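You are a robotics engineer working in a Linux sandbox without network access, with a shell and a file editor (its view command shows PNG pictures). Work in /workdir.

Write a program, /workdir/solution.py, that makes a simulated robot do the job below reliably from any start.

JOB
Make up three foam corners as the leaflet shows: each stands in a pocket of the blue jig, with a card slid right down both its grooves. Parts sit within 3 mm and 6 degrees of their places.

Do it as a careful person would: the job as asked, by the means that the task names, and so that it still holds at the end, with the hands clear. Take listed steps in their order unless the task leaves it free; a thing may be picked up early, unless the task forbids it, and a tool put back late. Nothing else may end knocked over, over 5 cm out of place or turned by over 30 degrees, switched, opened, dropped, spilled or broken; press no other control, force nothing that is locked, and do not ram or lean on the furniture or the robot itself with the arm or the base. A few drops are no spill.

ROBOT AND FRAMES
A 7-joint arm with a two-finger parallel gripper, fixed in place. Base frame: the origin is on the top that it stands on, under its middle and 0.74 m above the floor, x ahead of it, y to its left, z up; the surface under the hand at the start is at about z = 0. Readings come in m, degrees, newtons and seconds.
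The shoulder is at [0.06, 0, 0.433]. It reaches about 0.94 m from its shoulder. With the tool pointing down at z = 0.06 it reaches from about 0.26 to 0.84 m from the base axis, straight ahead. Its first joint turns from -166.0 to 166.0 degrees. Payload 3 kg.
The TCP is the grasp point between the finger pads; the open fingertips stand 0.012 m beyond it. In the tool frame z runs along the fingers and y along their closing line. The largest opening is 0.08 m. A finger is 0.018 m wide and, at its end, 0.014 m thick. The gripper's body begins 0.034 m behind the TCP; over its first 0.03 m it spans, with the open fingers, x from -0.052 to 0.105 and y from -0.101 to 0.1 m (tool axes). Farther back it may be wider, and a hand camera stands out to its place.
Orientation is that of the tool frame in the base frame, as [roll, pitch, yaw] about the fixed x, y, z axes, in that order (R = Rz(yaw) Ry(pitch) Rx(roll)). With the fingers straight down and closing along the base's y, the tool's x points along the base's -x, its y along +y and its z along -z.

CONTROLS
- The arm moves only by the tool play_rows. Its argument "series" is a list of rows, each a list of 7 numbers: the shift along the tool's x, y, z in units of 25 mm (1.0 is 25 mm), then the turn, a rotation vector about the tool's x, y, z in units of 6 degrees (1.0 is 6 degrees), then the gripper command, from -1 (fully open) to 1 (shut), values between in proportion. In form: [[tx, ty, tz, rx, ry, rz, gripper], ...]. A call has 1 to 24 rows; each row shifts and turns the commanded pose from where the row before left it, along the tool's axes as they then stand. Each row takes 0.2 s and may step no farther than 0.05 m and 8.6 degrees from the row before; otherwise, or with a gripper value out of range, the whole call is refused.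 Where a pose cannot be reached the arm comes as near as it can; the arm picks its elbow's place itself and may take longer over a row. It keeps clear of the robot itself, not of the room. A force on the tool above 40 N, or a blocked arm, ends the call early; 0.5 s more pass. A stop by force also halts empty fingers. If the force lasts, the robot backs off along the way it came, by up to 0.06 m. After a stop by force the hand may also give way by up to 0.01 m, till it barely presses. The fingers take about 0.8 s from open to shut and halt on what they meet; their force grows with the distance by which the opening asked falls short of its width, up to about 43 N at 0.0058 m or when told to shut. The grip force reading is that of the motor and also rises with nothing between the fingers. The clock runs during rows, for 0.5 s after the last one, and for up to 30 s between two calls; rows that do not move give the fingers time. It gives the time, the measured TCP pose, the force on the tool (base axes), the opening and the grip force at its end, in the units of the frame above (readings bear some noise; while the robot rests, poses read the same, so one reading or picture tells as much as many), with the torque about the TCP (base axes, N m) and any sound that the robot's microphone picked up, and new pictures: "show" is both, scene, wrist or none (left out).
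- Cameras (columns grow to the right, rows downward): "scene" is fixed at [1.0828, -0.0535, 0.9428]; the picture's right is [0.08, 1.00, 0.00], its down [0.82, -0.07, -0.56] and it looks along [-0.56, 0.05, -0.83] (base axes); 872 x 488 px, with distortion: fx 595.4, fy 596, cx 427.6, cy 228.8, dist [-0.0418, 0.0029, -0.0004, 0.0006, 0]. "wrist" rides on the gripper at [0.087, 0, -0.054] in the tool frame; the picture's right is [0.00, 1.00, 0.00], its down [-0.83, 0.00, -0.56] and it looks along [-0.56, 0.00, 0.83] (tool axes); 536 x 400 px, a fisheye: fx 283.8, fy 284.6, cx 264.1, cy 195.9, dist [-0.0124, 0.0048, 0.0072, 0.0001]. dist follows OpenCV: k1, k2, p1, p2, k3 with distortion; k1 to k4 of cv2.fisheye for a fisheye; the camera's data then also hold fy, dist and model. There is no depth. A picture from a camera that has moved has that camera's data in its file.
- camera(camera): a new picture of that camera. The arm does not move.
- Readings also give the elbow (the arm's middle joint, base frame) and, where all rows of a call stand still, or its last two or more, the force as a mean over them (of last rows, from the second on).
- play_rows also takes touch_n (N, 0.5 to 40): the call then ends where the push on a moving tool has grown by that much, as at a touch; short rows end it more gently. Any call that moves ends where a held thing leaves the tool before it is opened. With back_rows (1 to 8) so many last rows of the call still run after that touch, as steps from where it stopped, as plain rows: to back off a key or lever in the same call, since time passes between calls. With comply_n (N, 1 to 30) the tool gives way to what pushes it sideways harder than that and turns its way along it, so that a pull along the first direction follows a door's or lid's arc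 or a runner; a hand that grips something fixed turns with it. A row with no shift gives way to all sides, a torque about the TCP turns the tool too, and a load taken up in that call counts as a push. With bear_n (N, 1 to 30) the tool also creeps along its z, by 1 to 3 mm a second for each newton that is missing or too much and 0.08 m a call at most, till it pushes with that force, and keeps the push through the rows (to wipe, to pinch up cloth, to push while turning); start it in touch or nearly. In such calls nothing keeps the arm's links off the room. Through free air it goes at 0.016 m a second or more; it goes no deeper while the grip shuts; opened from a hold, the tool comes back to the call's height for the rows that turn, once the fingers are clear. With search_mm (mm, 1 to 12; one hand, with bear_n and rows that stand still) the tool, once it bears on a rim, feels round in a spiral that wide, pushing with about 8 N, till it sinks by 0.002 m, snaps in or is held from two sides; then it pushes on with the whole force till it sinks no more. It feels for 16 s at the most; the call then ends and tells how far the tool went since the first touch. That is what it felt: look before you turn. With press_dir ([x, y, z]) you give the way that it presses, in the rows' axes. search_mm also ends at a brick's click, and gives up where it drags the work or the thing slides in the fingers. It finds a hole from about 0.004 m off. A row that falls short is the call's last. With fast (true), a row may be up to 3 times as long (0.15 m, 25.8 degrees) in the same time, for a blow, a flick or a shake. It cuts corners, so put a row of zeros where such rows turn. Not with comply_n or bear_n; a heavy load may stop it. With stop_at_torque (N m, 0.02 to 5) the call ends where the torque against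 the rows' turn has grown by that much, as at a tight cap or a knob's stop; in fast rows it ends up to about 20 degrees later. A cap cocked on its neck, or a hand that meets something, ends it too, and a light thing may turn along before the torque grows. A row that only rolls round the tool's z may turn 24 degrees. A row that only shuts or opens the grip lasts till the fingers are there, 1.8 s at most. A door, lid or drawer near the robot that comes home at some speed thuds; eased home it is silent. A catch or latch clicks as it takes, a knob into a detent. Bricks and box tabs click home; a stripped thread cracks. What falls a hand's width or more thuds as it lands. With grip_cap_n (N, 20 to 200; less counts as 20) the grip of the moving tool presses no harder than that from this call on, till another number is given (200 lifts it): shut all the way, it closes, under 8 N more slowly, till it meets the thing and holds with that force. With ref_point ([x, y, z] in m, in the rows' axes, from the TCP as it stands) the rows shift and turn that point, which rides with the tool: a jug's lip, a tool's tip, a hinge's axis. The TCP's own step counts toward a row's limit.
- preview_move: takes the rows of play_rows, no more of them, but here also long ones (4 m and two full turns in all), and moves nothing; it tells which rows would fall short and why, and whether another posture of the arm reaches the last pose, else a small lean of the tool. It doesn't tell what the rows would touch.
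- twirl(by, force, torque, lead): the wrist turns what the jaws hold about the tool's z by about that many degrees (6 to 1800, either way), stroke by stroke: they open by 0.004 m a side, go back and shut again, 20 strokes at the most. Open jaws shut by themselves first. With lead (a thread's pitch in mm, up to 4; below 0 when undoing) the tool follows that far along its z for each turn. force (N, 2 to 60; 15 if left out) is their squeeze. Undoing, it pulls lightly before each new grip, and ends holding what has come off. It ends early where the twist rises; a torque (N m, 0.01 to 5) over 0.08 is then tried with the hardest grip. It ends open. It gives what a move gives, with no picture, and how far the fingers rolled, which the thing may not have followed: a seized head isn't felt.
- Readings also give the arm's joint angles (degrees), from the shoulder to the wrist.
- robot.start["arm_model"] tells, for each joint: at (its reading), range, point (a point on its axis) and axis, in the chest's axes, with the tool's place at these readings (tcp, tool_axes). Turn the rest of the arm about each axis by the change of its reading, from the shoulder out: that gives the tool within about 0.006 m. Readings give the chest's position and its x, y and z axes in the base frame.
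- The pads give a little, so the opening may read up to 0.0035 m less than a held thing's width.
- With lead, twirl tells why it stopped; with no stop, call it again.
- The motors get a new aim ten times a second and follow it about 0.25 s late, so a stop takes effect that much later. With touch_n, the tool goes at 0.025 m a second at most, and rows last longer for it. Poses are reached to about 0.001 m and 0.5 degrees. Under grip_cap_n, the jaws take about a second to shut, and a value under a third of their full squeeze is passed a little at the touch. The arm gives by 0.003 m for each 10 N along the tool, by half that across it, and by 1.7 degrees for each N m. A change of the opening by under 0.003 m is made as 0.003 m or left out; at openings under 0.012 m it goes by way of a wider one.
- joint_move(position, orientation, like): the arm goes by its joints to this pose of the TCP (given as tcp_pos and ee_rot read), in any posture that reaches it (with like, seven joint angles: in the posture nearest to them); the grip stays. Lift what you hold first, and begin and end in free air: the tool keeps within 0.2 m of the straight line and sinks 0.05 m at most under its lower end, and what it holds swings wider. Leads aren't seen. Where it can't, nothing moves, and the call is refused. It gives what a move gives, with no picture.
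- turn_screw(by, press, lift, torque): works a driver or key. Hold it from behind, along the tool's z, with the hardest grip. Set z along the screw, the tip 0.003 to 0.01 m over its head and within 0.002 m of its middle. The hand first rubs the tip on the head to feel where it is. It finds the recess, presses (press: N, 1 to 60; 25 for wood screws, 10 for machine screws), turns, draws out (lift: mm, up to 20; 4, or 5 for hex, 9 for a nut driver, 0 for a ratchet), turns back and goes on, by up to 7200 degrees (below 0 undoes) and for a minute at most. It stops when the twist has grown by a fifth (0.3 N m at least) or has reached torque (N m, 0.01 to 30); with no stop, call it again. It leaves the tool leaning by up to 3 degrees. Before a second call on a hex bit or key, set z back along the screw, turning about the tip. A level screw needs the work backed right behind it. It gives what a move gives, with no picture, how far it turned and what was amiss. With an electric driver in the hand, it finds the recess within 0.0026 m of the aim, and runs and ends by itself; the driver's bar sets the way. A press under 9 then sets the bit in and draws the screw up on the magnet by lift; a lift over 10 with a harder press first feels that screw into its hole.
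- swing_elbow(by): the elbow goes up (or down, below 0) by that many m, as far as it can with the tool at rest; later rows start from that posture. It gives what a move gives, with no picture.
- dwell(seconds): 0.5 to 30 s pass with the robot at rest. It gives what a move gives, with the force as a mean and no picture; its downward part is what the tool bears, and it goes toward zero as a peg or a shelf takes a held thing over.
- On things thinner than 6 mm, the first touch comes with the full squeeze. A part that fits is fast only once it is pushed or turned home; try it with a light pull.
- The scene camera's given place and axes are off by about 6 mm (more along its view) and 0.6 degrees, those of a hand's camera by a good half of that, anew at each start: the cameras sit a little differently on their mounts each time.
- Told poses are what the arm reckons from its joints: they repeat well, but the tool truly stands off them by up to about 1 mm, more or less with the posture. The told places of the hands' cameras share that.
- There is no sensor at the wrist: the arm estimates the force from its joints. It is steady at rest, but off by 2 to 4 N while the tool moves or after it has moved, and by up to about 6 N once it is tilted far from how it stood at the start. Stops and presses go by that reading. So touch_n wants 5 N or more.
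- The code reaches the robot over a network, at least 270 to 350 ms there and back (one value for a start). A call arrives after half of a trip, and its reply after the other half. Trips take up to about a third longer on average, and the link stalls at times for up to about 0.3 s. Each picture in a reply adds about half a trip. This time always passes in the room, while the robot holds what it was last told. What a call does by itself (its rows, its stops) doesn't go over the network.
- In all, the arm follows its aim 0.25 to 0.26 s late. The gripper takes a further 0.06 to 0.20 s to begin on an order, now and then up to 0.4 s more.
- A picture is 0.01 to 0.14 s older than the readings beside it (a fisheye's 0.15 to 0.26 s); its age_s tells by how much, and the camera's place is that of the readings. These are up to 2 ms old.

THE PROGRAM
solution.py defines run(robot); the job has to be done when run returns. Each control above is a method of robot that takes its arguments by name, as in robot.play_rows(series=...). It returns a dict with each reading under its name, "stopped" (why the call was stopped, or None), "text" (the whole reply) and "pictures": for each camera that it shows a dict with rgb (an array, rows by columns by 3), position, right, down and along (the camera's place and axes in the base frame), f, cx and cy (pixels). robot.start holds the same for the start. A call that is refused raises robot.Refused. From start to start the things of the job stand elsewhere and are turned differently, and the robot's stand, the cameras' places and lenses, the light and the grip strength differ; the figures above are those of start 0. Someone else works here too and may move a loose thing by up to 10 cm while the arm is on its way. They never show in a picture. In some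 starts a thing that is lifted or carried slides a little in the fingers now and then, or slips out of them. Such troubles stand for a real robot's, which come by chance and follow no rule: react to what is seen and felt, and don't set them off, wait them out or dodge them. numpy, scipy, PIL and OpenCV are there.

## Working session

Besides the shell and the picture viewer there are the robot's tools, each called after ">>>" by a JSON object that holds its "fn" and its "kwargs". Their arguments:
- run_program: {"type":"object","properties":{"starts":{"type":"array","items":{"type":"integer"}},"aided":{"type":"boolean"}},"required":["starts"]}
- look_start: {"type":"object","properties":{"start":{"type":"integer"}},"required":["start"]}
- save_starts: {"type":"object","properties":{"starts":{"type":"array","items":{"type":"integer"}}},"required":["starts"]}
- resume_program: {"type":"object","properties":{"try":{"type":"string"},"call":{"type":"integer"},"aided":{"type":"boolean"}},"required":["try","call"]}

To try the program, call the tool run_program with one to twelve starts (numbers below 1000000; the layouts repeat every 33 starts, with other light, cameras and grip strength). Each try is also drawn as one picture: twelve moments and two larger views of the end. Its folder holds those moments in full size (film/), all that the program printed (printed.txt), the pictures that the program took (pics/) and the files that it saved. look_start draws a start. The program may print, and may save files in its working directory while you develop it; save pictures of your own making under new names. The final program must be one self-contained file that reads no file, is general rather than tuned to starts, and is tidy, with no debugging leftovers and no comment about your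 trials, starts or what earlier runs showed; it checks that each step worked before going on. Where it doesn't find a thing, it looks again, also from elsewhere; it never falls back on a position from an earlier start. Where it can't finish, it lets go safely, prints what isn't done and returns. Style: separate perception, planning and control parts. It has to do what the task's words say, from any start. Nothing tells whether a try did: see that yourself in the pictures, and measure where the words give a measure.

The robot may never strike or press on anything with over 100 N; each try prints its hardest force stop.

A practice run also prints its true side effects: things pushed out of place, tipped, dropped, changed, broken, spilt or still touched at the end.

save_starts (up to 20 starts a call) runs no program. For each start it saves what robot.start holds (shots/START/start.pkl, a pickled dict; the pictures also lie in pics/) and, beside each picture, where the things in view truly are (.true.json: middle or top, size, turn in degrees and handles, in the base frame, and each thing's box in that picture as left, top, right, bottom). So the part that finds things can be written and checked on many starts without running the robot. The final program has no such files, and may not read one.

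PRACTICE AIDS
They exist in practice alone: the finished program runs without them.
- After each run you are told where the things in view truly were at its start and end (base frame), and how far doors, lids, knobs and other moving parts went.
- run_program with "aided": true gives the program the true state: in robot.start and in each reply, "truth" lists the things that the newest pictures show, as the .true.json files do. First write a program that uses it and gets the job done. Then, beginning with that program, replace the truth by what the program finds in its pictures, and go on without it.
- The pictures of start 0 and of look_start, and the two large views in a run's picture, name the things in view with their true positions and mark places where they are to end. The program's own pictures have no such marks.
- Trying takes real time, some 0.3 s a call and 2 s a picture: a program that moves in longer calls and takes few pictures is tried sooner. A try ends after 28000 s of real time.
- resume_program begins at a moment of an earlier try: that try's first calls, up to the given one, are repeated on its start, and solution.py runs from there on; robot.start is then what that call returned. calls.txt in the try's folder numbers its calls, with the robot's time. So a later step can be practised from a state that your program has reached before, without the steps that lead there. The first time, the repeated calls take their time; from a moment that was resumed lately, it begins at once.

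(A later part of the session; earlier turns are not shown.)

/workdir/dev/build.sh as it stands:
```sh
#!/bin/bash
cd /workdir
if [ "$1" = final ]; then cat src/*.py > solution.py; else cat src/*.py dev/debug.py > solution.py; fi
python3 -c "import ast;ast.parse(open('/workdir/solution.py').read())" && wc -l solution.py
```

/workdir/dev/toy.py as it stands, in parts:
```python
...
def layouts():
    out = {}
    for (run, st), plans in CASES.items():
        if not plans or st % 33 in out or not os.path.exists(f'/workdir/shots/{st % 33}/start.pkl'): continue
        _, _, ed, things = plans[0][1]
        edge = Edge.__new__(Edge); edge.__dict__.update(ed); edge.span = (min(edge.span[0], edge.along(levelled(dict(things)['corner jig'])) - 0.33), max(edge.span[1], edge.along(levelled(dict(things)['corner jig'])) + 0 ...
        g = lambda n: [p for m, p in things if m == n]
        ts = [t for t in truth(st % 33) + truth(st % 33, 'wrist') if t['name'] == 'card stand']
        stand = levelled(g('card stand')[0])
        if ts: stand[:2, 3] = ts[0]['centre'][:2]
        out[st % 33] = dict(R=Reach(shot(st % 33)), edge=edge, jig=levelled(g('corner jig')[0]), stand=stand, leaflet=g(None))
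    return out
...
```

```bash
cd /workdir; sed -n 1,330p src/g_job.py
```

```text
# ======================================================================================
# The job
# ======================================================================================

SETBACKS, STEPS, STRAY_MOVES, CLEARINGS = 6, 40, 20, 6  # how many of each are borne before the robot gives up
EASY_PUSHES = 6  # the most that a series of pushes may cost while the stand is in the way
OVER_NEIGHBOURS, OVER_FENCES = 112 * MM, 24 * MM  # heights of a held corner over its place
LOW_CARRY, HIGH_CARRY = 58 * MM, 148 * MM  # heights over the table of a corner carried round or over the others
CARD_HOVER, CARD_LIFT, CARD_RELEASE = 0.115, 0.178, 0.129  # heights of the tool
FIRM_CARD, ONE_CARD = 1.05 * MM, 2.5 * MM  # between these openings the pads have one card well in hand
LEAST_OPENING = {FOAM: 10 * MM, CARD: 0.05 * MM, STAND: 6 * MM}


class Job:
    """The steps of the job. Each checks its outcome and raises Trouble where that isn't right."""

    def __init__(self, robot):
        self.reach, self.world = Reach(robot.start), World()
        self.arm = Arm(robot, self.reach, self.world.obstacles)
        self.eyes = Eyes(self.arm, robot.start)
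        self.scout = Scout(self.arm, self.reach, self.eyes, self.world)
        self.held = self.in_hand = self.as_pinched = None
        self.lining = []  # the grooves of a held corner that hold a card
        self.clearings = 0  # how often a corner has been set aside

    def insist(self, step, *arguments):
        """Repeat a step till it has nothing left to do, backing off after setbacks; gives whether it got so far.

        A picture or a plan with nothing in it to fit counts as a setback too.
        """
        setbacks = 0
        for _ in range(STEPS):
            try:
                if not step(*arguments):
                    return True
            except (Trouble, ValueError) as trouble:
                print(f"Setback: {trouble}.")
                self.withdraw()
                setbacks += 1
                if setbacks == SETBACKS or isinstance(trouble, DeadEnd):
                    break
        return False

    def withdraw(self):
        """Rise to a safe height, noting what the fingers have lost before or lose on the way."""
        self.note_loss()
        try:
            if self.arm.aim[2, 3] < TRAVEL_HEIGHT:
                self.arm.move(shifted(self.arm.aim, 0.04 * UP), stride=10 * MM)
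            self.arm.travel(self.reach.kept_out(at_height(self.arm.aim, max(self.arm.aim[2, 3], CARRY_HEIGHT))))
        except Trouble:
            self.arm.straighten()
        self.note_loss()

    # ---- Holding

    def holds(self):
        return self.held is not None and self.arm.opening > LEAST_OPENING[self.held]

    def check_hold(self):
        if not self.holds():
            raise Trouble("the fingers hold nothing")

    def note_loss(self):
        if not self.holds():
            if self.held in (FOAM, CARD):
                self.world.lose(self.held, self.arm.tool @ self.in_hand)
            self.held = None

    def take(self, solid, in_hand):
        """Pinch a thing, which then lies at that pose in the tool's frame."""
        self.arm.pinch(CARD_SQUEEZE if solid is CARD else FOAM_SQUEEZE)
        self.held, self.in_hand, self.as_pinched = solid, in_hand, in_hand

    def look_with_load(self):
        """A view from the hand, and the held thing as it shows there."""
        view = self.eyes.wrist()
        self.check_hold()
        if self.held is FOAM:
            pose = fit_held_corner(view, view.tool @ self.in_hand)
        else:
            pose = fit_held_card(view, view.tool @ self.as_pinched)
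        if pose is not None:
            self.in_hand = inverse(view.tool) @ pose
        return view, [(self.held, view.tool @ self.in_hand)]

    def tool_for(self, pose, height=0.0):
        """The pose of the tool that puts the held thing at a height above a pose."""
        return shifted(pose, height * UP) @ inverse(self.in_hand)

    def release(self):
        self.arm.open({FOAM: FOAM_OPENING, CARD: 10 * MM, STAND: RAIL_OPENING}[self.held])
        self.held = None
        self.arm.move(backed_off(self.arm.aim, 0.045), stride=20 * MM)

    def empty_hand(self):
        """Put a held part where it can be taken anew."""
        if self.held is FOAM:
            self.rest_corner()
        elif self.held is CARD:
            self.return_card()

    def let_go(self):
        """Lower a held part onto the roomiest of the places that corners were taken from, and open the fingers."""
        if self.held is None:
            return
        place = max(self.world.vacated, key=lambda pose: gap([(FOAM, pose)], self.world.things()), default=self.arm.aim)
        self.arm.travel(self.reach.within(make_pose([*place[:2, 3], CARRY_HEIGHT], self.arm.aim[:3, :3])))
        self.arm.feel(shifted(self.arm.aim, -lowest(self.held, self.arm.aim @ self.in_hand) * UP))
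        self.release()

    # ---- Pushing

    def back_up(self, start):
        """Lift the fingers off what they have pushed; gives how far they have come over the table."""
        self.arm.move(self.reach.within(shifted(self.arm.aim, 0.02 * UP)), stride=10 * MM)
        return (self.arm.aim - start)[:3, 3] * [1, 1, 0]

    def nudge(self, way, opening):
        """Let the fingers down to a way's start, or onto what they touch just above it, and push along the way."""
        hover = at_height(way[0], CARD_HOVER)
        self.arm.open(opening)
        self.arm.travel(shifted(hover, max(0.29 - self.reach.wrist_radius(hover), 0) * self.reach.outward(hover)))
        if self.arm.feel(shifted(way[0], 3 * SKIM * UP)) < SKIM and self.arm.feel(way[0], 1.5 * MM) < 2 * SKIM:
            self.arm.slide(way[1:])
        return self.back_up(way[0])

    # ---- Corners

    def grip_corner(self, foam, grasp):
        """Pinch a corner's wall; gives where the corner stood."""
        self.arm.open(FOAM_OPENING)
        self.arm.travel(backed_off(foam @ grasp.tool, 0.05))
        seen = self.scout.confirm(self.eyes.wrist(), FOAM, foam, doubts(4, 2, 2, 3))
        if seen is None:
            self.world.lose(FOAM, foam)
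            raise Trouble("the corner isn't where it was")
        self.arm.move(backed_off(seen @ grasp.tool, 0.035))
        if self.arm.feel(seen @ grasp.tool) > 3 * MM:
            raise Trouble("the fingers didn't get down to the corner")
        self.take(FOAM, grasp.held)
        return seen

    def choose_grasp(self, foam, seat):
        """A grasp of a corner's top or, if it isn't level, of a wall's end; None if none fits."""
        if tilt_of(foam) < TUMBLED and (grasp := plan_grasp(self.reach, foam, seat, self.world.about(foam))):
            return grasp
        return self.first_fitting(END_GRASPS, foam) if tilt_of(foam) > LEVEL else None

    def first_fitting(self, grasps, foam):
        return next((grasp for grasp in grasps if grasp_fits(self.reach, grasp, foam, self.world.things(foam))
                     and self.arm.reaches(foam @ grasp.tool)), None)

    def lift_corner(self, foam, grasp):
        """Grip a corner and lift it to the height for carrying; further where it has slid in the fingers."""
        self.world.vacated.append(self.grip_corner(foam, grasp))
        self.lining = self.world.take_corner(foam)
        rise = max(LOW_CARRY - lowest(FOAM, self.arm.aim @ self.in_hand), 0.02)
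        while rise > 4 * MM:
            self.arm.move(self.reach.within(shifted(self.arm.aim, rise * UP)), stride=10 * MM)
            self.look_with_load()
            rise = LOW_CARRY - lowest(FOAM, self.arm.aim @ self.in_hand)

    def tug_corner(self, foam, nip):
        """Draw a corner that stands too far off nearer, by the tip of a wall."""
        self.grip_corner(foam, nip)
        start, nearer = self.arm.aim, plan_tug(self.reach, foam, nip, self.world.things(foam))
        self.world.lose(FOAM, foam)
        self.arm.move(shifted(start, 0.012 * UP), shifted(start, nearer + 0.012 * UP), stride=6 * MM)
        self.arm.feel(shifted(start, nearer + 4 * MM * UP), 2 * MM)
        self.release()

    def tip_corner(self, way):
        """Slip the shut fingers under the ridge of a corner that lies like a roof, and tip it onto its floor."""
        self.arm.open(0.0)
        self.arm.travel(way[0])
        if self.arm.feel(way[1]) > 3 * MM:
            raise Trouble("the fingers met something on the way under the corner")
        self.arm.move(*way[2:], stride=6 * MM)
        self.arm.move(backed_off(self.arm.aim, 0.05), stride=20 * MM)

    def steer_corner(self, foam, way):
        """Turn and push a corner that lies like a roof, with the fingers astride its ridge."""
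        self.arm.open(SADDLE_OPENING)
        self.arm.travel(shifted(way[0], 0.015 * UP))
        for pose in way:
            if self.arm.feel(pose) > 5 * MM:
                break
        self.arm.open(FULL_OPENING)
        self.world.lose(FOAM, foam, self.back_up(way[0]))

    def pick_corner(self, seat):
        """Lift the first loose corner that can be gripped, or bring one to where or how it can be."""
        for foam in self.scout.find_corners():
            roof, surroundings = lies_like_a_roof(foam), (self.world.edge, self.world.things(foam))
            if grasp := self.choose_grasp(foam, seat):
                self.lift_corner(foam, grasp)
            elif tilt_of(foam) < TUMBLED and (nip := self.first_fitting(NIPS, foam)):
                self.tug_corner(foam, nip)
            elif roof and (way := plan_tipping(self.reach, foam, *surroundings)) and self.arm.reaches(way[1]):
                self.tip_corner(way)
            elif roof and (way := plan_saddle(self.reach, foam, *surroundings)):
                self.steer_corner(foam, way)
            else:
                continue
            return
        raise DeadEnd("no loose corner can be gripped")

    def carry_corner(self, place):
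        """Take the held corner to above a place, low over the table as far as there is a way; gives how high above."""
        world, arm = self.world, self.arm
        height = LOW_CARRY - lowest(FOAM, place)
        goal, tumbled = self.tool_for(place, height), max(tilt_of(arm.aim @ self.in_hand), tilt_of(place)) > TUMBLED
        if world.astray(FOAM) == 1 + len(world.lying(FOAM)) and arm.aim[2, 3] < TRAVEL_HEIGHT and not tumbled:
            route = plan_low_route(self.reach, arm.aim, goal, self.in_hand, world.things())
            arm.move(*route, stride=25 * MM)
            if route[-1] is goal:
                arm.raise_elbow()
                return height
            self.look_with_load()
        hang = arm.aim[2, 3] - lowest(FOAM, arm.aim @ self.in_hand)
        arm.travel(self.tool_for(place, OVER_NEIGHBOURS), max(hang + HIGH_CARRY, SWING_HEIGHT * tumbled))
        return OVER_NEIGHBOURS

    def resting_place(self, foam, in_hand):
        """A free place within reach for a corner that is held so; None if there is none."""
        world = self.world
        places = resting_places(self.reach, foam, in_hand, [world.jig, *world.vacated], world.edge, world.about(foam),
                                world.lying(CARD))
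        return next((pose for pose in itertools.islice(places, 40) if self.arm.reaches(pose @ inverse(in_hand))), None)

    def rest_corner(self):
        """Put the held corner down on a free place."""
        world = self.world
        if (place := self.resting_place(self.arm.aim @ self.in_hand, self.in_hand)) is None:
            raise Trouble("there is no free place to put the corner on")
        for height in (self.carry_corner(place), 0.02):
            self.arm.move(self.tool_for(place, height))
            self.look_with_load()
        self.arm.feel(self.tool_for(place, -7 * MM), 2 * MM)
        world.note(FOAM, self.arm.tool @ self.in_hand)
        world.rested.append((self.arm.tool @ self.in_hand, self.lining))
        self.release()

    def seat_corner(self, pocket):
        """Bring the held corner down into a pocket, looking at both on the way, and let it go there."""
        world = self.world

        def line_up(height, doubt):
            self.arm.move(self.tool_for(world.seat(pocket), height))
            view, load = self.look_with_load()
            if not can_seat(self.reach, self.tool_for(world.seat(pocket)), world.things()):
                raise Trouble("the corner has swung in the fingers")
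            jig = self.scout.confirm(view, JIG, world.jig, doubts(doubt, 1, 0.2, 1), load, POSSIBLE)
            world.jig = world.jig if jig is None else jig
            return jig is not None

        if not any(line_up(height, 3) for height in (self.carry_corner(world.seat(pocket)), OVER_NEIGHBOURS)):
            self.rest_corner()
            self.scout.find_jig()
            raise Trouble("the jig wasn't where it had been")
        line_up(OVER_FENCES, 1)
        self.arm.move(self.tool_for(world.seat(pocket), OVER_FENCES - 2 * MM))
        self.arm.feel(self.tool_for(world.seat(pocket), -0.5 * MM))
        foam = self.look_with_load()[1][0][1]
        if (foam - world.seat(pocket))[2, 3] > 4 * MM:
            if world.missing(CARD) and not self.lining:
                self.rest_corner()
                self.scout.find_astray(CARD, world.seat(pocket))
            raise Trouble("the corner doesn't go down into its pocket")
        world.seated[pocket] = foam
        world.faced |= {(pocket, groove) for groove in self.lining}
        world.cleared.discard(pocket)
        self.release()

    def fetch_corner(self, pocket):
        """Do the next thing that brings a corner to an empty pocket."""
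        world, seat = self.world, self.world.seat(pocket)
        if cards := [card for card in world.lying(CARD) if world.blocks(card, [pocket])]:
            self.empty_hand()
            if not self.retrieve_card(cards[0]) and any(world.blocks(card, [pocket]) for card in world.lying(CARD)):
                raise DeadEnd("a card lies in the pocket")
        elif self.held is not FOAM:
            self.empty_hand()
            self.pick_corner(seat)
        elif can_seat(self.reach, self.tool_for(seat), world.things()):
            self.seat_corner(pocket)
        else:
            self.rest_corner()

    def centre_corner(self, pocket):
        """Slide a corner to the middle of its pocket by one of its walls, whose card the pinch takes along."""
        world = self.world
        foam, seat = world.seated[pocket], world.seat(pocket)
        grasp = plan_grasp(self.reach, foam, seat, world.about(foam))
        if grasp is None or grasp.skew:
            raise Trouble("the corner can't be gripped in its pocket")
        self.grip_corner(foam, grasp)
        inward = -GROOVES[grasp.wall][:3, 1] * MM * ((pocket, grasp.wall) in world.faced)
        self.arm.feel(self.tool_for(seat @ make_pose(inward)))
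        world.seated[pocket] = seat
        self.release()

    def set_corner_aside(self, card):
        """Lift the seated corner nearest to a stray card out of the hand's way; gives whether there was one."""
        world, place = self.world, footing(card)
        for pocket, foam in sorted(world.seated.items(), key=lambda pair: apart(pair[1], place)[0]):
            if self.clearings < CLEARINGS and apart(foam, place)[0] < ELBOW_ROOM:
                grasp = plan_grasp(self.reach, foam, world.seat(pocket), world.about(foam))
                if grasp is not None and not grasp.skew and self.resting_place(foam, grasp.held) is not None:
                    self.clearings += 1
                    self.lift_corner(foam, grasp)
                    self.rest_corner()
                    return True
        return False

    # ---- The stand

    def confirm_stand(self, view, load=()):
        """Check the stand's place in a view; where it isn't there, find it anew."""
        stand = self.scout.confirm(view, STAND, self.world.stand, doubts(3, 0.5, 0.1, 2), load, 0.63)
        if stand is None:
            self.scout.find_stand([self.world.stand])
            raise Trouble("the card stand wasn't where it had been")
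        self.world.stand = stand

    def slide_stand(self, goal):
        """Move the stand to a pose by what the fingers hold of it."""
```

```bash
cd /workdir; sed -n 330,631p src/g_job.py
```

```text
        """Move the stand to a pose by what the fingers hold of it."""
        held = inverse(self.arm.tool) @ self.world.stand
        try:
            self.arm.move(goal @ inverse(self.world.stand) @ self.arm.aim, stride=8 * MM)
        finally:
            self.world.stand = levelled(self.arm.tool @ held)

    def move_stand(self, goals):
        """Slide the empty stand by a slot's rails to the first goal with room for the hand; gives whether any had."""
        world = self.world
        for goal in goals:
            tool = plan_rail_grasp(self.reach, world.stand, goal, world.apart_from_stand(), world.strays)
            if tool is not None:
                break
        else:
            return False
        self.arm.open(RAIL_OPENING)
        self.arm.travel(backed_off(tool, 0.03))
        if self.arm.feel(tool) > 3 * MM:
            raise Trouble("the fingers met something on the way to the card stand")
        self.take(STAND, np.eye(4))
        try:
            if not self.holds():
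                raise Trouble("the fingers missed the card stand's rails")
            self.slide_stand(goal)
        finally:
            self.release()
        return True

    def make_room(self, card):
        """Slide the empty stand aside, with a stray card on it or away from one; gives whether it did."""
        world, before = self.world, self.world.stand
        if world.stocked or apart(before, world.stand_home)[0] > 0.2 or apart(before, footing(card))[0] > 0.3:
            return False
        if not self.move_stand(roomier_places(self.reach, before, world.jig, world.edge, world.apart_from_stand())):
            return False
        world.lose(CARD, card, (world.stand - before)[:3, 3] / 2)
        return True

    def put_stand_back(self):
        """Slide the empty stand back to its place; gives whether it was out of place."""
        world = self.world
        if world.stocked:
            return False
        self.confirm_stand(self.scout.look_at(world.stand, height=TRAVEL_HEIGHT))
        distance, angle = apart(levelled(world.stand), world.stand_home)
        if distance < 0.012 and angle < 8:
            return False
        way_back = step_between(levelled(world.stand), plan_stand_return(self.reach, world.stand, world.stand_home))
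        if not self.move_stand(world.stand @ step_pose(part * way_back) for part in (1, 0.75, 0.5)):
            raise Trouble("the hand has no room to slide the card stand back")
        return True

    # ---- Cards

    def pinch_card(self, in_hand):
        self.take(CARD, in_hand)
        if self.arm.opening > ONE_CARD:
            self.release()
            raise Trouble("the fingers closed on more than one card")

    def pick_card(self):
        """Take the next card from the stand, first drawing the stand out by it if the one after needs room."""
        world = self.world
        if not world.stocked:
            raise DeadEnd("no card is left in the stand")
        slots = plan_card_order(self.reach, world.stand, world.stocked, world.jig, world.strays)
        corners = [thing for thing in world.things() if thing[0] is FOAM]
        self.arm.open(CARD_OPENING)
        tool = plan_card_grasp(self.reach, world.stand @ SLOTS[slots[0]], corners)[0]
        self.arm.travel(self.reach.kept_out(at_height(tool, TRAVEL_HEIGHT)))
        self.confirm_stand(self.eyes.wrist())
        tool, in_hand = plan_card_grasp(self.reach, world.stand @ SLOTS[slots[0]], corners)
        self.arm.move(backed_off(tool, 0.035))
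        if self.arm.feel(tool) > 3 * MM:
            raise Trouble("the fingers met something on the way to the card")
        self.pinch_card(in_hand)
        if not self.holds():
            world.stocked.remove(slots[0])
            raise Trouble("the fingers found no card in the slot")
        shift = plan_stand_shift(self.reach, world.stand, slots[:2], world.edge, world.apart_from_stand(),
                                 world.lying(CARD))
        if shift.any():
            self.slide_stand(shifted(world.stand, shift))
        self.draw_card(slots[0])

    def check_card(self):
        """The pads close further on a card that has slid towards their tips."""
        if self.arm.opening < FIRM_CARD:
            raise Trouble("the card has slid in the fingers")

    def draw_card(self, slot):
        """Lift the pinched card out of its slot; one that slides in the fingers at once is set back into it."""
        world, pinched_at = self.world, self.arm.aim
        world.stocked.remove(slot)
        self.arm.move(shifted(pinched_at, 0.025 * UP), stride=10 * MM)
        if self.holds() and self.arm.opening < FIRM_CARD and self.arm.feel(pinched_at) < RAIL_HEIGHT + 2 * MM:
            world.stocked.add(slot)
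            self.release()
            raise Trouble("the card has slid in the fingers")
        self.check_card()
        room = np.clip(world.edge.inside(self.arm.aim) - 0.1, 0, 0.025)
        clear = shifted(self.arm.aim, room * away_from_robot(self.reach, world.stand))
        self.arm.move(clear, at_height(clear, CARD_LIFT if world.stocked else CARD_HOVER), stride=25 * MM)
        self.check_card()

    def scoop_card(self, card, way, in_hand):
        """Raise a stray card's free end with one pad, pinch it by its faces and lift it."""
        self.arm.open(SCOOP_OPENING)
        self.arm.travel(way[0])
        if self.arm.feel(way[1]) > 3 * MM:
            raise Trouble("the fingers met something on the way to the stray card")
        self.arm.move(*way[2:], stride=6 * MM)
        self.pinch_card(in_hand)
        if not self.holds():
            self.release()
            raise Trouble("the fingers missed the stray card")
        self.world.forget(card)
        self.arm.move(backed_off(self.arm.aim, 0.025), stride=10 * MM)
        self.arm.move(self.reach.within(self.reach.kept_out(at_height(self.arm.aim, CARD_LIFT))), stride=25 * MM)

    def free_slot(self, in_hand, *but):
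        """An empty slot for a card that is held so, and the card's pose in the stand's frame; None if there is none."""
        world = self.world
        slots = plan_card_order(self.reach, world.stand, world.empty_slots(), world.jig, world.strays)
        slots.sort(key=world.awkward.count)
        return plan_slot(self.reach, world.stand, slots, in_hand, world.edge, world.things(*but))

    def try_scoop(self, card):
        """Scoop a stray card up and stand it in a slot, if there is a way to; gives whether there was."""
        world = self.world
        for way, in_hand in scoops(self.reach, card, END_HOLDS + SIDE_HOLDS, world.edge, world.things(card)):
            if self.free_slot(in_hand, card) and self.arm.reaches(way[1]):
                self.scoop_card(card, way, in_hand)
                self.return_card()
                return True
        return False

    def try_nudge(self, card, futile, most=np.inf):
        """Push a stray card on, in no direction that has proved futile; gives whether there was a way to."""
        world = self.world
        if nudge := plan_nudge(self.reach, card, futile, world.edge, world.things(card), most):
            futile.append(nudge[0])
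            world.lose(CARD, card, self.nudge(*nudge))
        return nudge is not None

    def retrieve_card(self, place):
        """Bring a card that has gone astray near a place back to the stand; gives whether that worked.

        One that is hard to get at is left till the stand is empty and can be slid aside, unless it blocks a pocket.
        """
        world, futile, before, stock = self.world, [], np.eye(4), len(self.world.stocked)
        for _ in range(STRAY_MOVES):
            if (card := self.scout.find_astray(CARD, place)) is None:
                return False
            if CARD.distance(transform(inverse(world.stand @ before) @ card, CARD_OUTLINE)).max() > 8 * MM:
                futile, before = [], inverse(world.stand) @ card
            urgent = not world.stocked or world.blocks(card, range(len(POCKETS)))
            if slots := [slot for slot in world.empty_slots() if stands_at(card, world.stand @ SLOTS[slot])]:
                world.stocked.add(slots[0])
                world.forget(card)
            elif not (self.try_scoop(card) or self.try_nudge(card, futile, EASY_PUSHES) or self.make_room(card)
                      or (urgent and (self.try_nudge(card, futile) or self.set_corner_aside(card)))):
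                return False
            if len(world.stocked) > stock:
                return True
            place = world.lost_at[CARD][-1]
        return False

    def restock(self):
        """Retrieve a card from where one was lost; once the stand is empty, look for it everywhere else too."""
        world = self.world
        for place in world.places_to_search(CARD)[:1 if world.stocked else None]:
            if self.retrieve_card(place):
                return

    def return_card(self):
        """Stand the held card in an empty slot. A touch on the slot's rail first tells how far the card juts out."""
        world = self.world
        if not (free := self.free_slot(self.as_pinched)):
            raise DeadEnd("the card can't be stood in any slot")
        slot, place = free

        def tool_for(height, aside=0.0):
            return self.tool_for(world.stand @ place @ make_pose((0, aside, 0)), height)

        self.in_hand = self.as_pinched
        self.arm.travel(tool_for(0.11), CARRY_HEIGHT)
        self.check_hold()
        self.confirm_stand(self.eyes.wrist(), [(CARD, self.arm.tool @ self.in_hand)])
        self.arm.move(tool_for(RAIL_HEIGHT + 0.022, 5 * MM))
        self.arm.feel(tool_for(RAIL_HEIGHT - 0.015, 5 * MM), 2 * MM)
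        jut = (self.arm.tool - tool_for(RAIL_HEIGHT, 5 * MM))[2, 3]
        self.in_hand = self.as_pinched = self.as_pinched @ make_pose(-jut * place[2, :3])
        self.arm.move(tool_for(RAIL_HEIGHT + 5 * MM, 5 * MM))
        for aside in (0, 0.7, -0.7, 1.4, -1.4, 2.1, -2.1):
            self.arm.move(tool_for(RAIL_HEIGHT + 5 * MM, aside * MM))
            if self.arm.feel(tool_for(2 * MM, aside * MM), 2 * MM) < 8 * MM:
                break
        else:
            world.awkward.append(slot)
            raise Trouble("the card doesn't go into its slot")
        self.check_hold()
        if tilt_of(place) < LEVEL:
            world.stocked.add(slot)
        else:
            world.awkward.append(slot)
            world.lose(CARD, world.stand @ place)
        self.release()

    def face_wall(self, pocket, groove):
        """Fetch a card and slide it down a groove, lined up by eye; where it catches, try a little to either side."""
        world = self.world
        self.pick_card()
        way = max((GROOVES[groove], GROOVES[groove] @ HALF_TURN),
                  key=lambda pose: self.reach.roll_spare(self.tool_for(world.seated[pocket] @ pose)))

        def tool_for(height, off_wall=0.0, along=0.0):
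            offset = make_pose(GROOVES[groove][:3, :3] @ [along, -off_wall, 0])
            return self.tool_for(world.seated[pocket] @ offset @ way, height)

        def line_up(height):
            self.arm.move(tool_for(height, 2 * MM))
            view, load = self.look_with_load()
            self.check_card()
            foam = self.scout.confirm(view, FOAM, world.seated[pocket], doubts(3, 1, 0.4, 2), load)
            if foam is None:
                raise Trouble("the corner wasn't where it had been")
            world.seated[pocket] = foam

        self.arm.travel(tool_for(0.108, 2 * MM), CARRY_HEIGHT)
        line_up(0.108)
        for along in (0, 2 * MM, -2 * MM):
            line_up(0.089)
            self.arm.move(tool_for(0.086, 2 * MM, along))
            if self.arm.feel(tool_for(0.077, 2 * MM, along), 2 * MM) < 3 * MM:
                self.arm.move(tool_for(0.077, 0, along))
                if (self.arm.feel(tool_for(0.065, 0, along), 1.5 * MM) < 3 * MM
                        and self.arm.feel(at_height(tool_for(0.0, 0, along), CARD_RELEASE), 5 * MM) < 3 * MM):
                    world.faced.add((pocket, groove))
                    self.release()
                    return
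            self.arm.move(tool_for(0.086, 0, along), stride=10 * MM)
        raise Trouble("the card doesn't go into its groove")

    def press_card(self, pocket, groove, proud):
        """Push a card that stands proud right down with the shut fingertips."""
        card = self.world.seated[pocket] @ GROOVES[groove]
        tool = plan_card_grasp(self.reach, card, [])[0]
        top = card[2, 3] + CARD_HEIGHT + FINGERTIP
        self.arm.open(0.0)
        self.arm.travel(at_height(tool, top + proud + 0.01))
        if self.arm.feel(at_height(tool, top), 2 * MM, 15) > 2 * HEIGHT_TOLERANCE:
            self.world.faced.remove((pocket, groove))
            self.world.lose(CARD, card)
            raise Trouble("the card is stuck in its groove")
        self.arm.move(backed_off(self.arm.aim, 0.03))

    # ---- The whole

    def advance(self, pocket):
        """Do the next thing that a pocket needs; gives whether it needed anything."""
        world = self.world
        if unfilled := (world.cleared | {pocket}) - set(world.seated):
            self.fetch_corner(min(unfilled))
            return True
        self.empty_hand()
        offset, prouds = self.scout.inspect(pocket)
        highest = max(prouds, key=prouds.get, default=None)
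        empty = [groove for groove in range(len(GROOVES)) if groove not in prouds]
        if np.linalg.norm(offset[:2]) > PLACE_TOLERANCE or abs(offset[5]) > TURN_TOLERANCE:
            self.centre_corner(pocket)
        elif prouds and prouds[highest] > HEIGHT_TOLERANCE:
            self.press_card(pocket, highest, prouds[highest])
        elif empty:
            if world.astray(CARD):
                self.restock()
            if not world.cleared:
                self.face_wall(pocket, empty[0])
        else:
            return False
        return True

    def work(self):
        """Make up the corners one after another and tidy up, then go over it all again; gives what isn't done."""
        if not self.insist(self.scout.survey):
            return ["the jig and the card stand weren't both found, so no corner is made up"]
        for _ in range(2):
            undone = [f"the corner in pocket {pocket + 1} isn't made up"
                      for pocket in range(len(POCKETS)) if not self.insist(self.advance, pocket)]
            if not (self.insist(self.empty_hand) or self.insist(self.let_go)):
                undone.append("the hand still holds a part")
            elif not self.insist(self.put_stand_back):
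                undone.append("the card stand isn't back in its place")
        return undone


def run(robot):
    job = Job(robot)
    undone = job.work()
    job.withdraw()
    print("Not done: " + "; ".join(undone) + "." if undone else "Done: three corners are made up.")
```

```bash
cd /workdir; cat src/f_scout.py; cat tmp/t.py dev/toyrun.py dev/toysum.py dev/toyshow.py
```

```text
# ======================================================================================
# Tracking
# ======================================================================================

STRAY_VIEW_HEIGHT = {CARD: 0.21, FOAM: 0.27}
PLACE_TOLERANCE, TURN_TOLERANCE, HEIGHT_TOLERANCE = 2.0 * MM, 3.5, 2.5 * MM  # a little tighter than the job's


class World:
    """What is known of where the things are."""

    def __init__(self):
        self.jig = self.stand = self.stand_home = self.edge = None
        self.obstacles = []  # things that only have to be kept clear of
        self.loose = []  # poses of the corners that stand ready
        self.vacated = []  # poses from which corners were taken
        self.seated = {}  # the pose of the corner in each filled pocket
        self.stocked = set(range(len(SLOTS)))  # slots that hold a card
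        self.awkward = []  # slots, once for each time that a card couldn't be stood upright in them
        self.faced = set()  # pairs (pocket, groove) that hold a card
        self.cleared = set()  # pockets whose corners have been set aside for a while
        self.rested = []  # poses at which corners were put down, each with the grooves that hold a card
        self.strays = []  # fallen parts that have been found
        self.lost_at = {FOAM: [], CARD: []}  # where such parts were last known to be

    def things(self, *but):
        """The known things as (shape, pose), without those at the given poses."""
        things = [(JIG, self.jig), (STAND, self.stand)]
        for foam in self.standing():
            things += [(FOAM, foam)] + [(CARD, foam @ GROOVES[groove]) for groove in self.lining(foam)]
        things += self.strays + self.obstacles
        things += [] if self.stand is None else cards_in(self.stand, self.stocked)
        return [(solid, pose) for solid, pose in things if pose is not None and all(pose is not b for b in but)]

    def about(self, foam):
        """The known things without a corner and the cards in its grooves."""
        return [(solid, pose) for solid, pose in self.things(foam)
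                if solid is not CARD or all(apart(pose, foam @ groove)[0] > 0.02 for groove in GROOVES)]

    def apart_from_stand(self):
        """The known things without the stand and the cards."""
        return [thing for thing in self.things(self.stand) if thing[0] is not CARD]

    def jig_load(self):
        return [(FOAM, POCKETS[pocket]) for pocket in self.seated]

    def empty_slots(self):
        return set(range(len(SLOTS))) - self.stocked

    def astray(self, solid):
        """How many cards or corners are neither in the jig nor ready to be picked up."""
        if solid is CARD:
            return len(SLOTS) - len(self.stocked) - sum(len(self.lining(foam)) for foam in self.standing())
        return len(POCKETS) - len(self.standing())

    def standing(self):
        return [*self.loose, *self.seated.values()]

    def lining(self, foam):
        """The grooves of a standing corner that hold a card."""
        return ([groove for pocket, groove in self.faced if self.seated[pocket] is foam]
                or next((grooves for pose, grooves in self.rested[::-1] if apart(pose, foam)[0] < 0.02), []))

    def lying(self, solid):
        return [pose for other, pose in self.strays if other is solid]

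    def missing(self, solid):
        """Whether such a part is astray and hasn't been found."""
        return self.astray(solid) > len(self.lying(solid))

    def note(self, solid, pose):
        """Remember where a card or corner lies that is in neither the jig nor the stand."""
        if solid is FOAM and tilt_of(pose) < STANDING:
            self.loose.append(pose)
        else:
            self.strays.append((solid, pose))
            self.lost_at[solid].append(pose)

    def forget(self, pose):
        self.loose = [other for other in self.loose if other is not pose]
        self.strays = [stray for stray in self.strays if stray[1] is not pose]

    def lose(self, solid, pose, shift=0.0):
        """Note that a card or corner isn't where it was taken to be, and has to be looked for round there."""
        self.forget(pose)
        self.lost_at[solid].append(shifted(pose, shift))

    def places_to_search(self, solid):
        """Places that lie well apart: where such a thing was lost, the latest first, and then the landmarks."""
        places = []
        for place in [*self.lost_at[solid][::-1], self.stand, *self.seated.values(), *self.landmarks()]:
            if all(np.linalg.norm((place - other)[:2, 3]) > 0.12 for other in places):
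                places.append(place)
        return places

    def faced_at(self, pocket):
        return {pair for pair in self.faced if pair[0] == pocket}

    def seat(self, pocket):
        return self.jig @ POCKETS[pocket]

    def blocks(self, card, pockets):
        """Whether a card lies where a corner is to be lowered into one of these pockets."""
        ways_in = [(FOAM, shifted(self.seat(pocket), rise * UP)) for pocket in pockets if pocket not in self.seated
                   for rise in (0, 0.015, 0.03)]
        return gap([(CARD, card)], ways_in) < MM

    def unseat(self, pocket):
        """Note that a pocket is empty again; gives the pose of the corner that stood in it."""
        self.faced -= self.faced_at(pocket)
        return self.seated.pop(pocket)

    def take_corner(self, foam):
        """Note that a corner has been taken from its place, in the jig or not; gives its grooves that hold a card."""
        lining = self.lining(foam)
        for pocket in [pocket for pocket, pose in self.seated.items() if pose is foam]:
            self.unseat(pocket)
            self.cleared.add(pocket)
        self.forget(foam)
        return lining

    def landmarks(self):
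        return [pose for pose in (self.jig, self.stand, *self.loose, *self.vacated) if pose is not None]


class Scout:
    """Moves the hand's camera about to find the things, and notes them in the world."""

    def __init__(self, arm, reach, eyes, world):
        self.arm, self.reach, self.eyes, self.world = arm, reach, eyes, world

    def look_at(self, pose, swing=0, height=SEARCH_HEIGHT, slope=60):
        """A view of a place, along the line from the robot turned by the swing."""
        heading = self.reach.bearing(pose[:3, 3]) + swing
        tool = viewpoint(self.reach, self.eyes.mount, pose[:3, 3], heading, height, slope)
        if height < SEARCH_HEIGHT and gap(whole_hand(tool, self.arm.opening), self.world.obstacles) < 0:
            return self.look_at(pose, swing, SEARCH_HEIGHT, slope)
        self.arm.travel(tool, height)
        return self.eyes.wrist()

    def overviews(self):
        """Views of the whole table from both cameras, with the arm at one place after another."""
        known = self.world.landmarks() or [self.arm.tool]
        middle = np.mean([self.reach.bearing(pose[:3, 3]) for pose in known])
        for bearing, radius in ((0, 0.6), (35, 0.45), (-35, 0.65), (0, 0.8)):
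            place = make_pose(self.reach.shoulder * [1, 1, 0] + turn(UP, middle + bearing)[:, 0] * radius)
            yield self.look_at(place, height=0.42)
            yield self.eyes.scene()

    def seek(self, find, hints, name):
        """Look at each hint, then at whatever the views from elsewhere suggest, till the thing shows clearly."""
        suggested = (pose for view in self.overviews() for pose, merit in find(view, WORKSPACE)[:2] if merit > POSSIBLE)
        tried = []
        for hint in itertools.chain(hints, suggested):
            looks = sum(apart(hint, other)[0] < 0.05 for other in tried)
            if looks < 3 and self.reach.radius(hint) < 1.0:
                tried.append(hint)
                view = self.look_at(hint, (0, 70, -70)[looks])
                clear = [pose for pose, merit in find(view, around(hint, 0.25))
                         if merit > (LIKELY if looks == 2 else SURE)]
                if clear:
                    return clear, view
        raise Trouble(f"{name} is nowhere to be seen")

    def survey(self):
        """Find the jig, learn from it how the hand's camera sits, and find the stand and the corners."""
        first = self.eyes.scene()
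        self.arm.move(at_height(self.arm.aim, max(self.arm.aim[2, 3], SEARCH_HEIGHT)))
        (rough, *_), view = self.seek(self.jigs, [pose for pose, _ in self.jigs(first, WORKSPACE)[:1]], "the jig")
        self.mark_leaflet(itertools.chain([first, view], self.overviews()), rough)
        views, sightings = [], []
        for swing, height in ((-60, 0.26), (20, 0.19), (100, 0.26), (170, 0.19), (-20, 0.26), (60, 0.19)):
            if len(views) < 4:
                axes = turn(UP, self.reach.bearing(rough[:3, 3]) + swing) @ HAND_DOWN
                self.arm.travel(self.reach.kept_out(make_pose([*rough[:2, 3], height], axes)))
                view = self.eyes.wrist()
                for jig, merit in self.jigs(view, around(rough, 0.25))[:1]:
                    if merit > SURE and all(apart(jig, other)[0] < 0.025 for other in sightings[-1:]):
                        views, sightings = views + [view], sightings + [jig]
                    elif merit > SURE:
                        views, sightings, rough = [view], [jig], jig
        if len(views) < 3:
            raise Trouble("the jig doesn't show from enough sides")
        self.world.jig = self.eyes.calibrate(views, sightings)
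        self.world.loose = [pose for pose, merit in self.corners(first, WORKSPACE) if merit > SURE][:len(POCKETS)]
        view = self.find_stand([pose for pose, merit in self.stands(first, WORKSPACE)[:1] if merit > POSSIBLE])
        self.world.stand_home = self.world.stand
        away = away_from_robot(self.reach, self.world.stand)
        self.find_edge(view, make_pose(self.world.stand[:3, 3], np.c_[np.cross(away, UP), away, UP]))

    def mark_leaflet(self, views, jig):
        """Note the leaflet as an obstacle, from the first view that shows it."""
        for view in views:
            leaflet, merit = find_leaflet(view, jig)
            if merit > SURE:
                self.world.obstacles[:] = [(LEAFLET_BERTH, leaflet)]
                return

    def find_edge(self, view, start):
        """Find the table's edge along the y of a pose on the table."""
        for swing in (0, 60, -60, None):
            edge = table_edge(view, start, self.world.things())
            if edge is not None:
                self.world.edge = edge
                return
            if swing is not None:
                view = self.look_at(start @ make_pose((0, 0.15, 0)), swing)
        raise Trouble("the table's edge doesn't show")

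    def jigs(self, view, area):
        return find_things(view, JIGS, area, tries=6 if area is WORKSPACE else 2, load=self.world.jig_load())

    def stands(self, view, area):
        cards = cards_in(np.eye(4), self.world.stocked)
        return find_things(view, STANDS, area, self.world.apart_from_stand(), load=cards)

    def corners(self, view, area):
        return find_things(view, FOAMS, area, self.world.things(*self.world.loose), 16 if area is WORKSPACE else 10)

    def find_stand(self, hints):
        """Find the stand, turned so that its slots keep their numbers; gives the view that shows it."""
        found, view = self.seek(self.stands, hints, "the card stand")
        before, stand = self.world.stand, levelled(found[0])
        if before is not None and apart(before, stand)[1] > 90:
            stand = stand @ level_pose(0, 0, 0, 180)
        self.world.stand = stand
        return view

    def find_jig(self):
        """Find the jig anew, and let the corners in it follow."""
        world = self.world
        jig = levelled(self.seek(self.jigs, [world.jig], "the jig")[0][0])
        world.seated = {pocket: jig @ inverse(world.jig) @ foam for pocket, foam in world.seated.items()}
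        world.jig = jig

    def standing_corners(self):
        """Find loose corners that stand upright; gives those just seen, the fullest and then the nearest first."""
        world = self.world
        try:
            found, _ = self.seek(self.corners, sorted(world.loose, key=self.reach.radius), "a loose corner")
        except Trouble:
            for foam in world.loose:
                world.lose(FOAM, foam)
            return []
        unseen = [pose for pose in world.loose if all(apart(pose, other)[0] > 0.12 for other in found)]
        world.loose = (found + unseen)[:len(POCKETS) - len(world.seated)]
        return sorted(found[:len(world.loose)], key=lambda foam: self.reach.radius(foam) - len(world.lining(foam)))

    def find_corners(self):
        """Find loose corners one after another: one that was lost, those that stand, then any that lie elsewhere."""
        world = self.world
        for place in world.lost_at[FOAM][-1:]:
            if world.astray(FOAM) and (foam := self.find_astray(FOAM, place)) is not None:
                yield foam
        if world.loose or world.missing(FOAM):
            yield from self.standing_corners()
        for place in world.places_to_search(FOAM):
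            likely = world.missing(FOAM) or any(apart(place, foam)[0] < 0.12 for foam in world.lying(FOAM))
            if likely and (foam := self.find_astray(FOAM, place)) is not None:
                yield foam

    def review(self, views, place):
        """Check the stand and the loose parts near a place where something fell; forget parts that aren't there."""
        world = self.world
        if apart(place, world.stand)[0] < 0.2:
            sightings = (self.confirm(view, STAND, world.stand, doubts(4, 0.5, 0.1, 3)) for view in views)
            if (stand := next((pose for pose in sightings if pose is not None), None)) is None:
                self.find_stand([world.stand])
            else:
                world.stand = stand
        for solid, pose in [(FOAM, foam) for foam in world.loose] + world.strays:
            if apart(place, pose)[0] < 0.2:
                world.forget(pose)
                seen, merit, _ = fit_stray(views, solid, pose, world.things())
                if merit > LIKELY:
                    world.note(solid, seen)

    def find_astray(self, solid, place):
        """Look round a place, from more and more sides, for a stray card or corner; None if none shows."""
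        world, views = self.world, []
        place = level_pose(*transform(place, solid.middle)[:2], 0.02)
        nearness = 0.03 if world.missing(solid) else 0.25
        known = [(np.linalg.norm((transform(pose, solid.middle) - place[:3, 3])[:2]), pose)
                 for pose in world.lying(solid)]
        for distance, pose in sorted(known, key=lambda pair: pair[0])[:1]:
            if distance < nearness:
                world.forget(pose)
        for swing in (0, 80, -80, 160, -130, 40):
            views.append(self.look_at(place, swing, STRAY_VIEW_HEIGHT[solid]))
            if len(views) == 3:
                self.review(views, place)
            if len(views) >= 3:
                pose, merit = find_stray(views, solid, around(place, 0.2), world.things())
                if merit > (CERTAIN if solid is FOAM else SURE):
                    break
                if merit > POSSIBLE:
                    place = level_pose(*transform(pose, solid.middle)[:2], 0.02)
        if merit < LIKELY:
            return None
        world.note(solid, pose)
        world.edge = world.edge.extended(views, pose, world.things())
        return pose

    def confirm(self, view, solid, pose, doubt, held=(), least=LIKELY):
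        """The pose of a known thing as a view shows it; None if it isn't there."""
        others, guess = [*self.world.things(pose), *held], pose if solid is FOAM else levelled(pose)
        stages = [(doubt, slide_ranges(2 * doubt[0] / MM, 4)), (doubt * [3, 3, 1, 1, 1, 3], slide_ranges(24, 11, 2.2))]
        pose, merit = locate_by_stages(view, solid, guess, stages, CLEAR, others)
        return pose if merit > least else None

    def inspect(self, pocket):
        """Look into a seated corner; gives its offset from its place and how far each card in it stands proud."""
        world = self.world
        foam = world.seated[pocket]
        facing = yaw_of(foam) + 135 - self.reach.bearing(foam[:3, 3])
        for aside in (0, 25, -25):
            view = self.look_at(shifted(foam, 0.05 * UP), facing + aside, TRAVEL_HEIGHT, 50)
            jig = self.confirm(view, JIG, world.jig, doubts(3, 1, 0.2, 1), least=POSSIBLE)
            if jig is None:
                self.find_jig()
                raise Trouble("the jig wasn't where it had been")
            world.jig, seat = jig, jig @ POCKETS[pocket]
            foam = world.seated[pocket] = seat @ levelled(inverse(seat) @ foam)
            seen = self.confirm(view, FOAM, foam, doubts(3, 0.2, 0.1, 3))
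            if seen is None:
                continue
            offset = step_between(seat, seen)
            prouds = {groove: card_stands_proud(view, seen, groove) if groove_shows(view, seen, groove)
                      else 0.0 if (pocket, groove) in world.faced else None for groove in range(len(GROOVES))}
            faced = {(pocket, groove) for groove, proud in prouds.items()
                     if proud is not None and (abs(proud) < HEIGHT_TOLERANCE or (pocket, groove) in world.faced)}
            if np.abs(offset[:2]).max() < 7 * MM and (faced == world.faced_at(pocket) or aside < 0):
                world.seated[pocket], world.faced = seen, world.faced - world.faced_at(pocket) | faced
                return offset, {groove: prouds[groove] for _, groove in faced}
        world.lose(FOAM, world.unseat(pocket))
        raise Trouble("the corner doesn't stand in its pocket")
exec(open('/workdir/dev/toy.py').read())
hard = [s for s in range(520) if any(k in where(case(s)) for k in ('jig', 'foam'))]
print(len(hard)); open('/workdir/tmp/hard.txt', 'w').write(repr(hard))
import os; os.environ['OMP_NUM_THREADS'] = os.environ['OPENBLAS_NUM_THREADS'] = '1'
exec(open('/workdir/dev/toy.py').read())
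import collections, multiprocessing, io, contextlib, traceback
cv2.setNumThreads(1)
NAMES = {id(v): k for k, v in dict(FOAM=FOAM, JIG=JIG, STAND=STAND, CARD=CARD, LEAFLET_BERTH=LEAFLET_BERTH).items()}
def one(seed):
    t = time.time(); j = case(seed); w0 = where(j)
    if SKIP(w0): return None
    with contextlib.redirect_stdout(io.StringIO()) as said:
        try: r = j.story()
        except Exception: r = 'CRASH'; print(traceback.format_exc())
    log = [(e[0], e[1], e[2], [(NAMES[id(s)], p) for s, p in e[3]]) for e in j.log if len(e) > 3]
    return dict(seed=seed, lay=j.lay, k=j.k, first=w0, last=where(j), result=r, log=log, said=said.getvalue(), time=time.time() - t, jams=j.arm.jams)
if __name__ == '__main__':
    seeds = eval(sys.argv[2]); SKIP = eval('lambda w: ' + (sys.argv[3] if len(sys.argv) > 3 else 'False')); out = []
    with multiprocessing.Pool(2) as pool:
        for r in pool.imap_unordered(one, seeds):
            if r: out.append(r); pickle.dump(out, open(f'/workdir/tmp/toy_{sys.argv[1]}.pkl', 'wb')) if len(out) % 10 == 0 else 0
    pickle.dump(out, open(f'/workdir/tmp/toy_{sys.argv[1]}.pkl', 'wb'))
import pickle, sys, collections
for name in sys.argv[1:]:
    out = pickle.load(open(f'/workdir/tmp/toy_{name}.pkl', 'rb')); T = collections.defaultdict(collections.Counter)
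    for r in out: T[r['first']][r['result']] += 1
    print(name, len(out), dict(collections.Counter(r['result'] for r in out)), 'time %.0f' % sum(r['time'] for r in out))
    for k, v in sorted(T.items()): print('  ', k, dict(v), sorted(r['seed'] for r in out if r['first'] == k and r['result'] != 'ok')[:30])
exec(open('/workdir/dev/toy.py').read())
out = sorted(pickle.load(open(f'/workdir/tmp/toy_{sys.argv[1]}.pkl', 'rb')), key=lambda r: r['seed']); pick = eval('lambda r: ' + sys.argv[2]); which = eval('lambda L: ' + sys.argv[3]); ims = []
for r in out:
    if pick(r) and r['log']:
        for i, e in which(list(enumerate(r['log']))): ims.append(picture((*e[:3], [(globals()[n], p) for n, p in e[3]]), LAY[r['lay']]['edge'], '%d k%d %s #%d' % (r['seed'], r['k'], r['result'], i)))
print(len(ims)); a = int(sys.argv[4]) if len(sys.argv) > 4 else 0; sheet(ims[a:a + 20], '/workdir/tmp/a.png')
```

```bash
cd /workdir; sed -i 's/np.vstack(\[edge.outline, transform/np.vstack([edge.outline[:, :2], transform/' dev/toy.py; grep -n "class Edge" -A62 src/*.py | cut -d- -f3- | head -90; python3 dev/lint.py | tail -20; dev/build.sh final; cp solution.py tmp/final_067.py
```

```text
src/c_find.py:146:class Edge:
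    """A straight stretch of the table's edge: a pose on it whose y points off the table, and its span along x.

    The outline goes round all of the table that has been seen with it.
    """

    def __init__(self, points, guess, outline):
        self.points, self.outline = in_line(points, guess, 5 * MM), hull_of(outline)
        along, across, _ = transform(inverse(guess), self.points).T
        slope, offset = siegelslopes(across, along)
        self.pose = guess @ level_pose(0, offset, 0, np.degrees(np.arctan(slope)))
        self.span = along.min(), along.max()

    def along(self, pose):
        return transform(inverse(self.pose), pose[:3, 3])[0]

    def inside(self, pose):
        """How far a place lies within the edge."""
        return (self.pose[:3, 3] - pose[..., :3, 3]) @ self.pose[:3, 1]

    def margin(self, pose):
        """How far a place lies within all the table's edges, as far as they are known."""
        return min(self.inside(pose), depth_within(self.outline, pose[:3, 3]))

    def extended(self, views, place, others):
        """The edge as far as it also shows in some views of a place."""
        start = self.pose @ make_pose((self.along(place), -0.1, 0))
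        return Edge(np.vstack([self.points, *(rim_points(view, start, others) for view in views)]), self.pose,
                    np.vstack([self.outline, *(table_outline(view)[:, :2] for view in views)]))


def table_edge(view, start, others):
    """The table's edge that runs about along the x of a pose on the table; None if it doesn't show."""
    points = rim_points(view, start, others)
    guesses = [level_pose(*point, yaw_of(start) + yaw) for point in points for yaw in range(-24, 25)]
    guess = max(guesses, key=lambda pose: len(in_line(points, pose, 2 * MM)), default=start)
    outline = np.vstack([table_outline(view), *(solid.corners for solid, _ in ROBOT_BODY)])
    return Edge(points, guess, outline) if len(in_line(points, guess, 2 * MM)) >= 12 else None


# ---- Parts in the hand and in the jig ------------------------------------------------

# A held card's near low, near top and far top corner, as the hand's camera sees it.
CARD_TIP, CARD_SHOULDER, CARD_HEEL = np.array([[25.5, 0, 3.5], [25.5, 0, 82], [-24.5, 0, 82]]) * MM


def fit_held_corner(view, foam):
    """A held corner's pose, wherever it has slid or swung between the pads; None if it doesn't show."""
    stages = [(doubts(slide / 2, slide / 2, max(swing, skew) / 4, 2 + skew / 6),
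               {0: (slide * MM, step * MM), 2: (slide * MM, step * MM), 3: (skew, step), 4: (swing, step)})
              for slide, swing, skew, step in ((10, 12, 0, 1.5), (22, 40, 0, 2.5), (21, 15, 21, 3), (24, 100, 0, 4))]
    pose, merit = locate_by_stages(view, FOAM, foam, stages, SURE, pivot=inverse(foam) @ view.tool)
    return pose if merit > LIKELY else None


def strip_along(view, start, end, before):
    """The picture, free of its tint, on a strip from before one point to another: half a pixel a sample."""
    first, last = view.project(np.array([start, end]))
    way = unit(last - first)
    along, across = np.arange(-before, np.linalg.norm(last - first), 0.5), np.arange(-14, 14.1, 0.5)
    pixels = first + along[:, None, None] * way + across[None, :, None] * way[::-1] * [1, -1]
    return view.sample(view.image, pixels) / np.exp(view.cast), pixels

UNUSED ['run']
DUP set()
NODOC ['merits', 'merits', 'line_up', 'line_up']
TIGHT 41 turn(axis, degrees):
TIGHT 308 placed(pose, parts):
TIGHT 364 ramp(values, low, hi
TIGHT 658 Kind:
TIGHT 769 table_outline(view):
2980 lines
2980 solution.py
```

```bash
cd /workdir; nohup sh -c 'python3 tmp/t.py && python3 dev/toyrun.py g "$(cat tmp/hard.txt)"' > tmp/g.out 2>&1 &
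sleep 20; cat tmp/g.out
```

```text
(no output)
```

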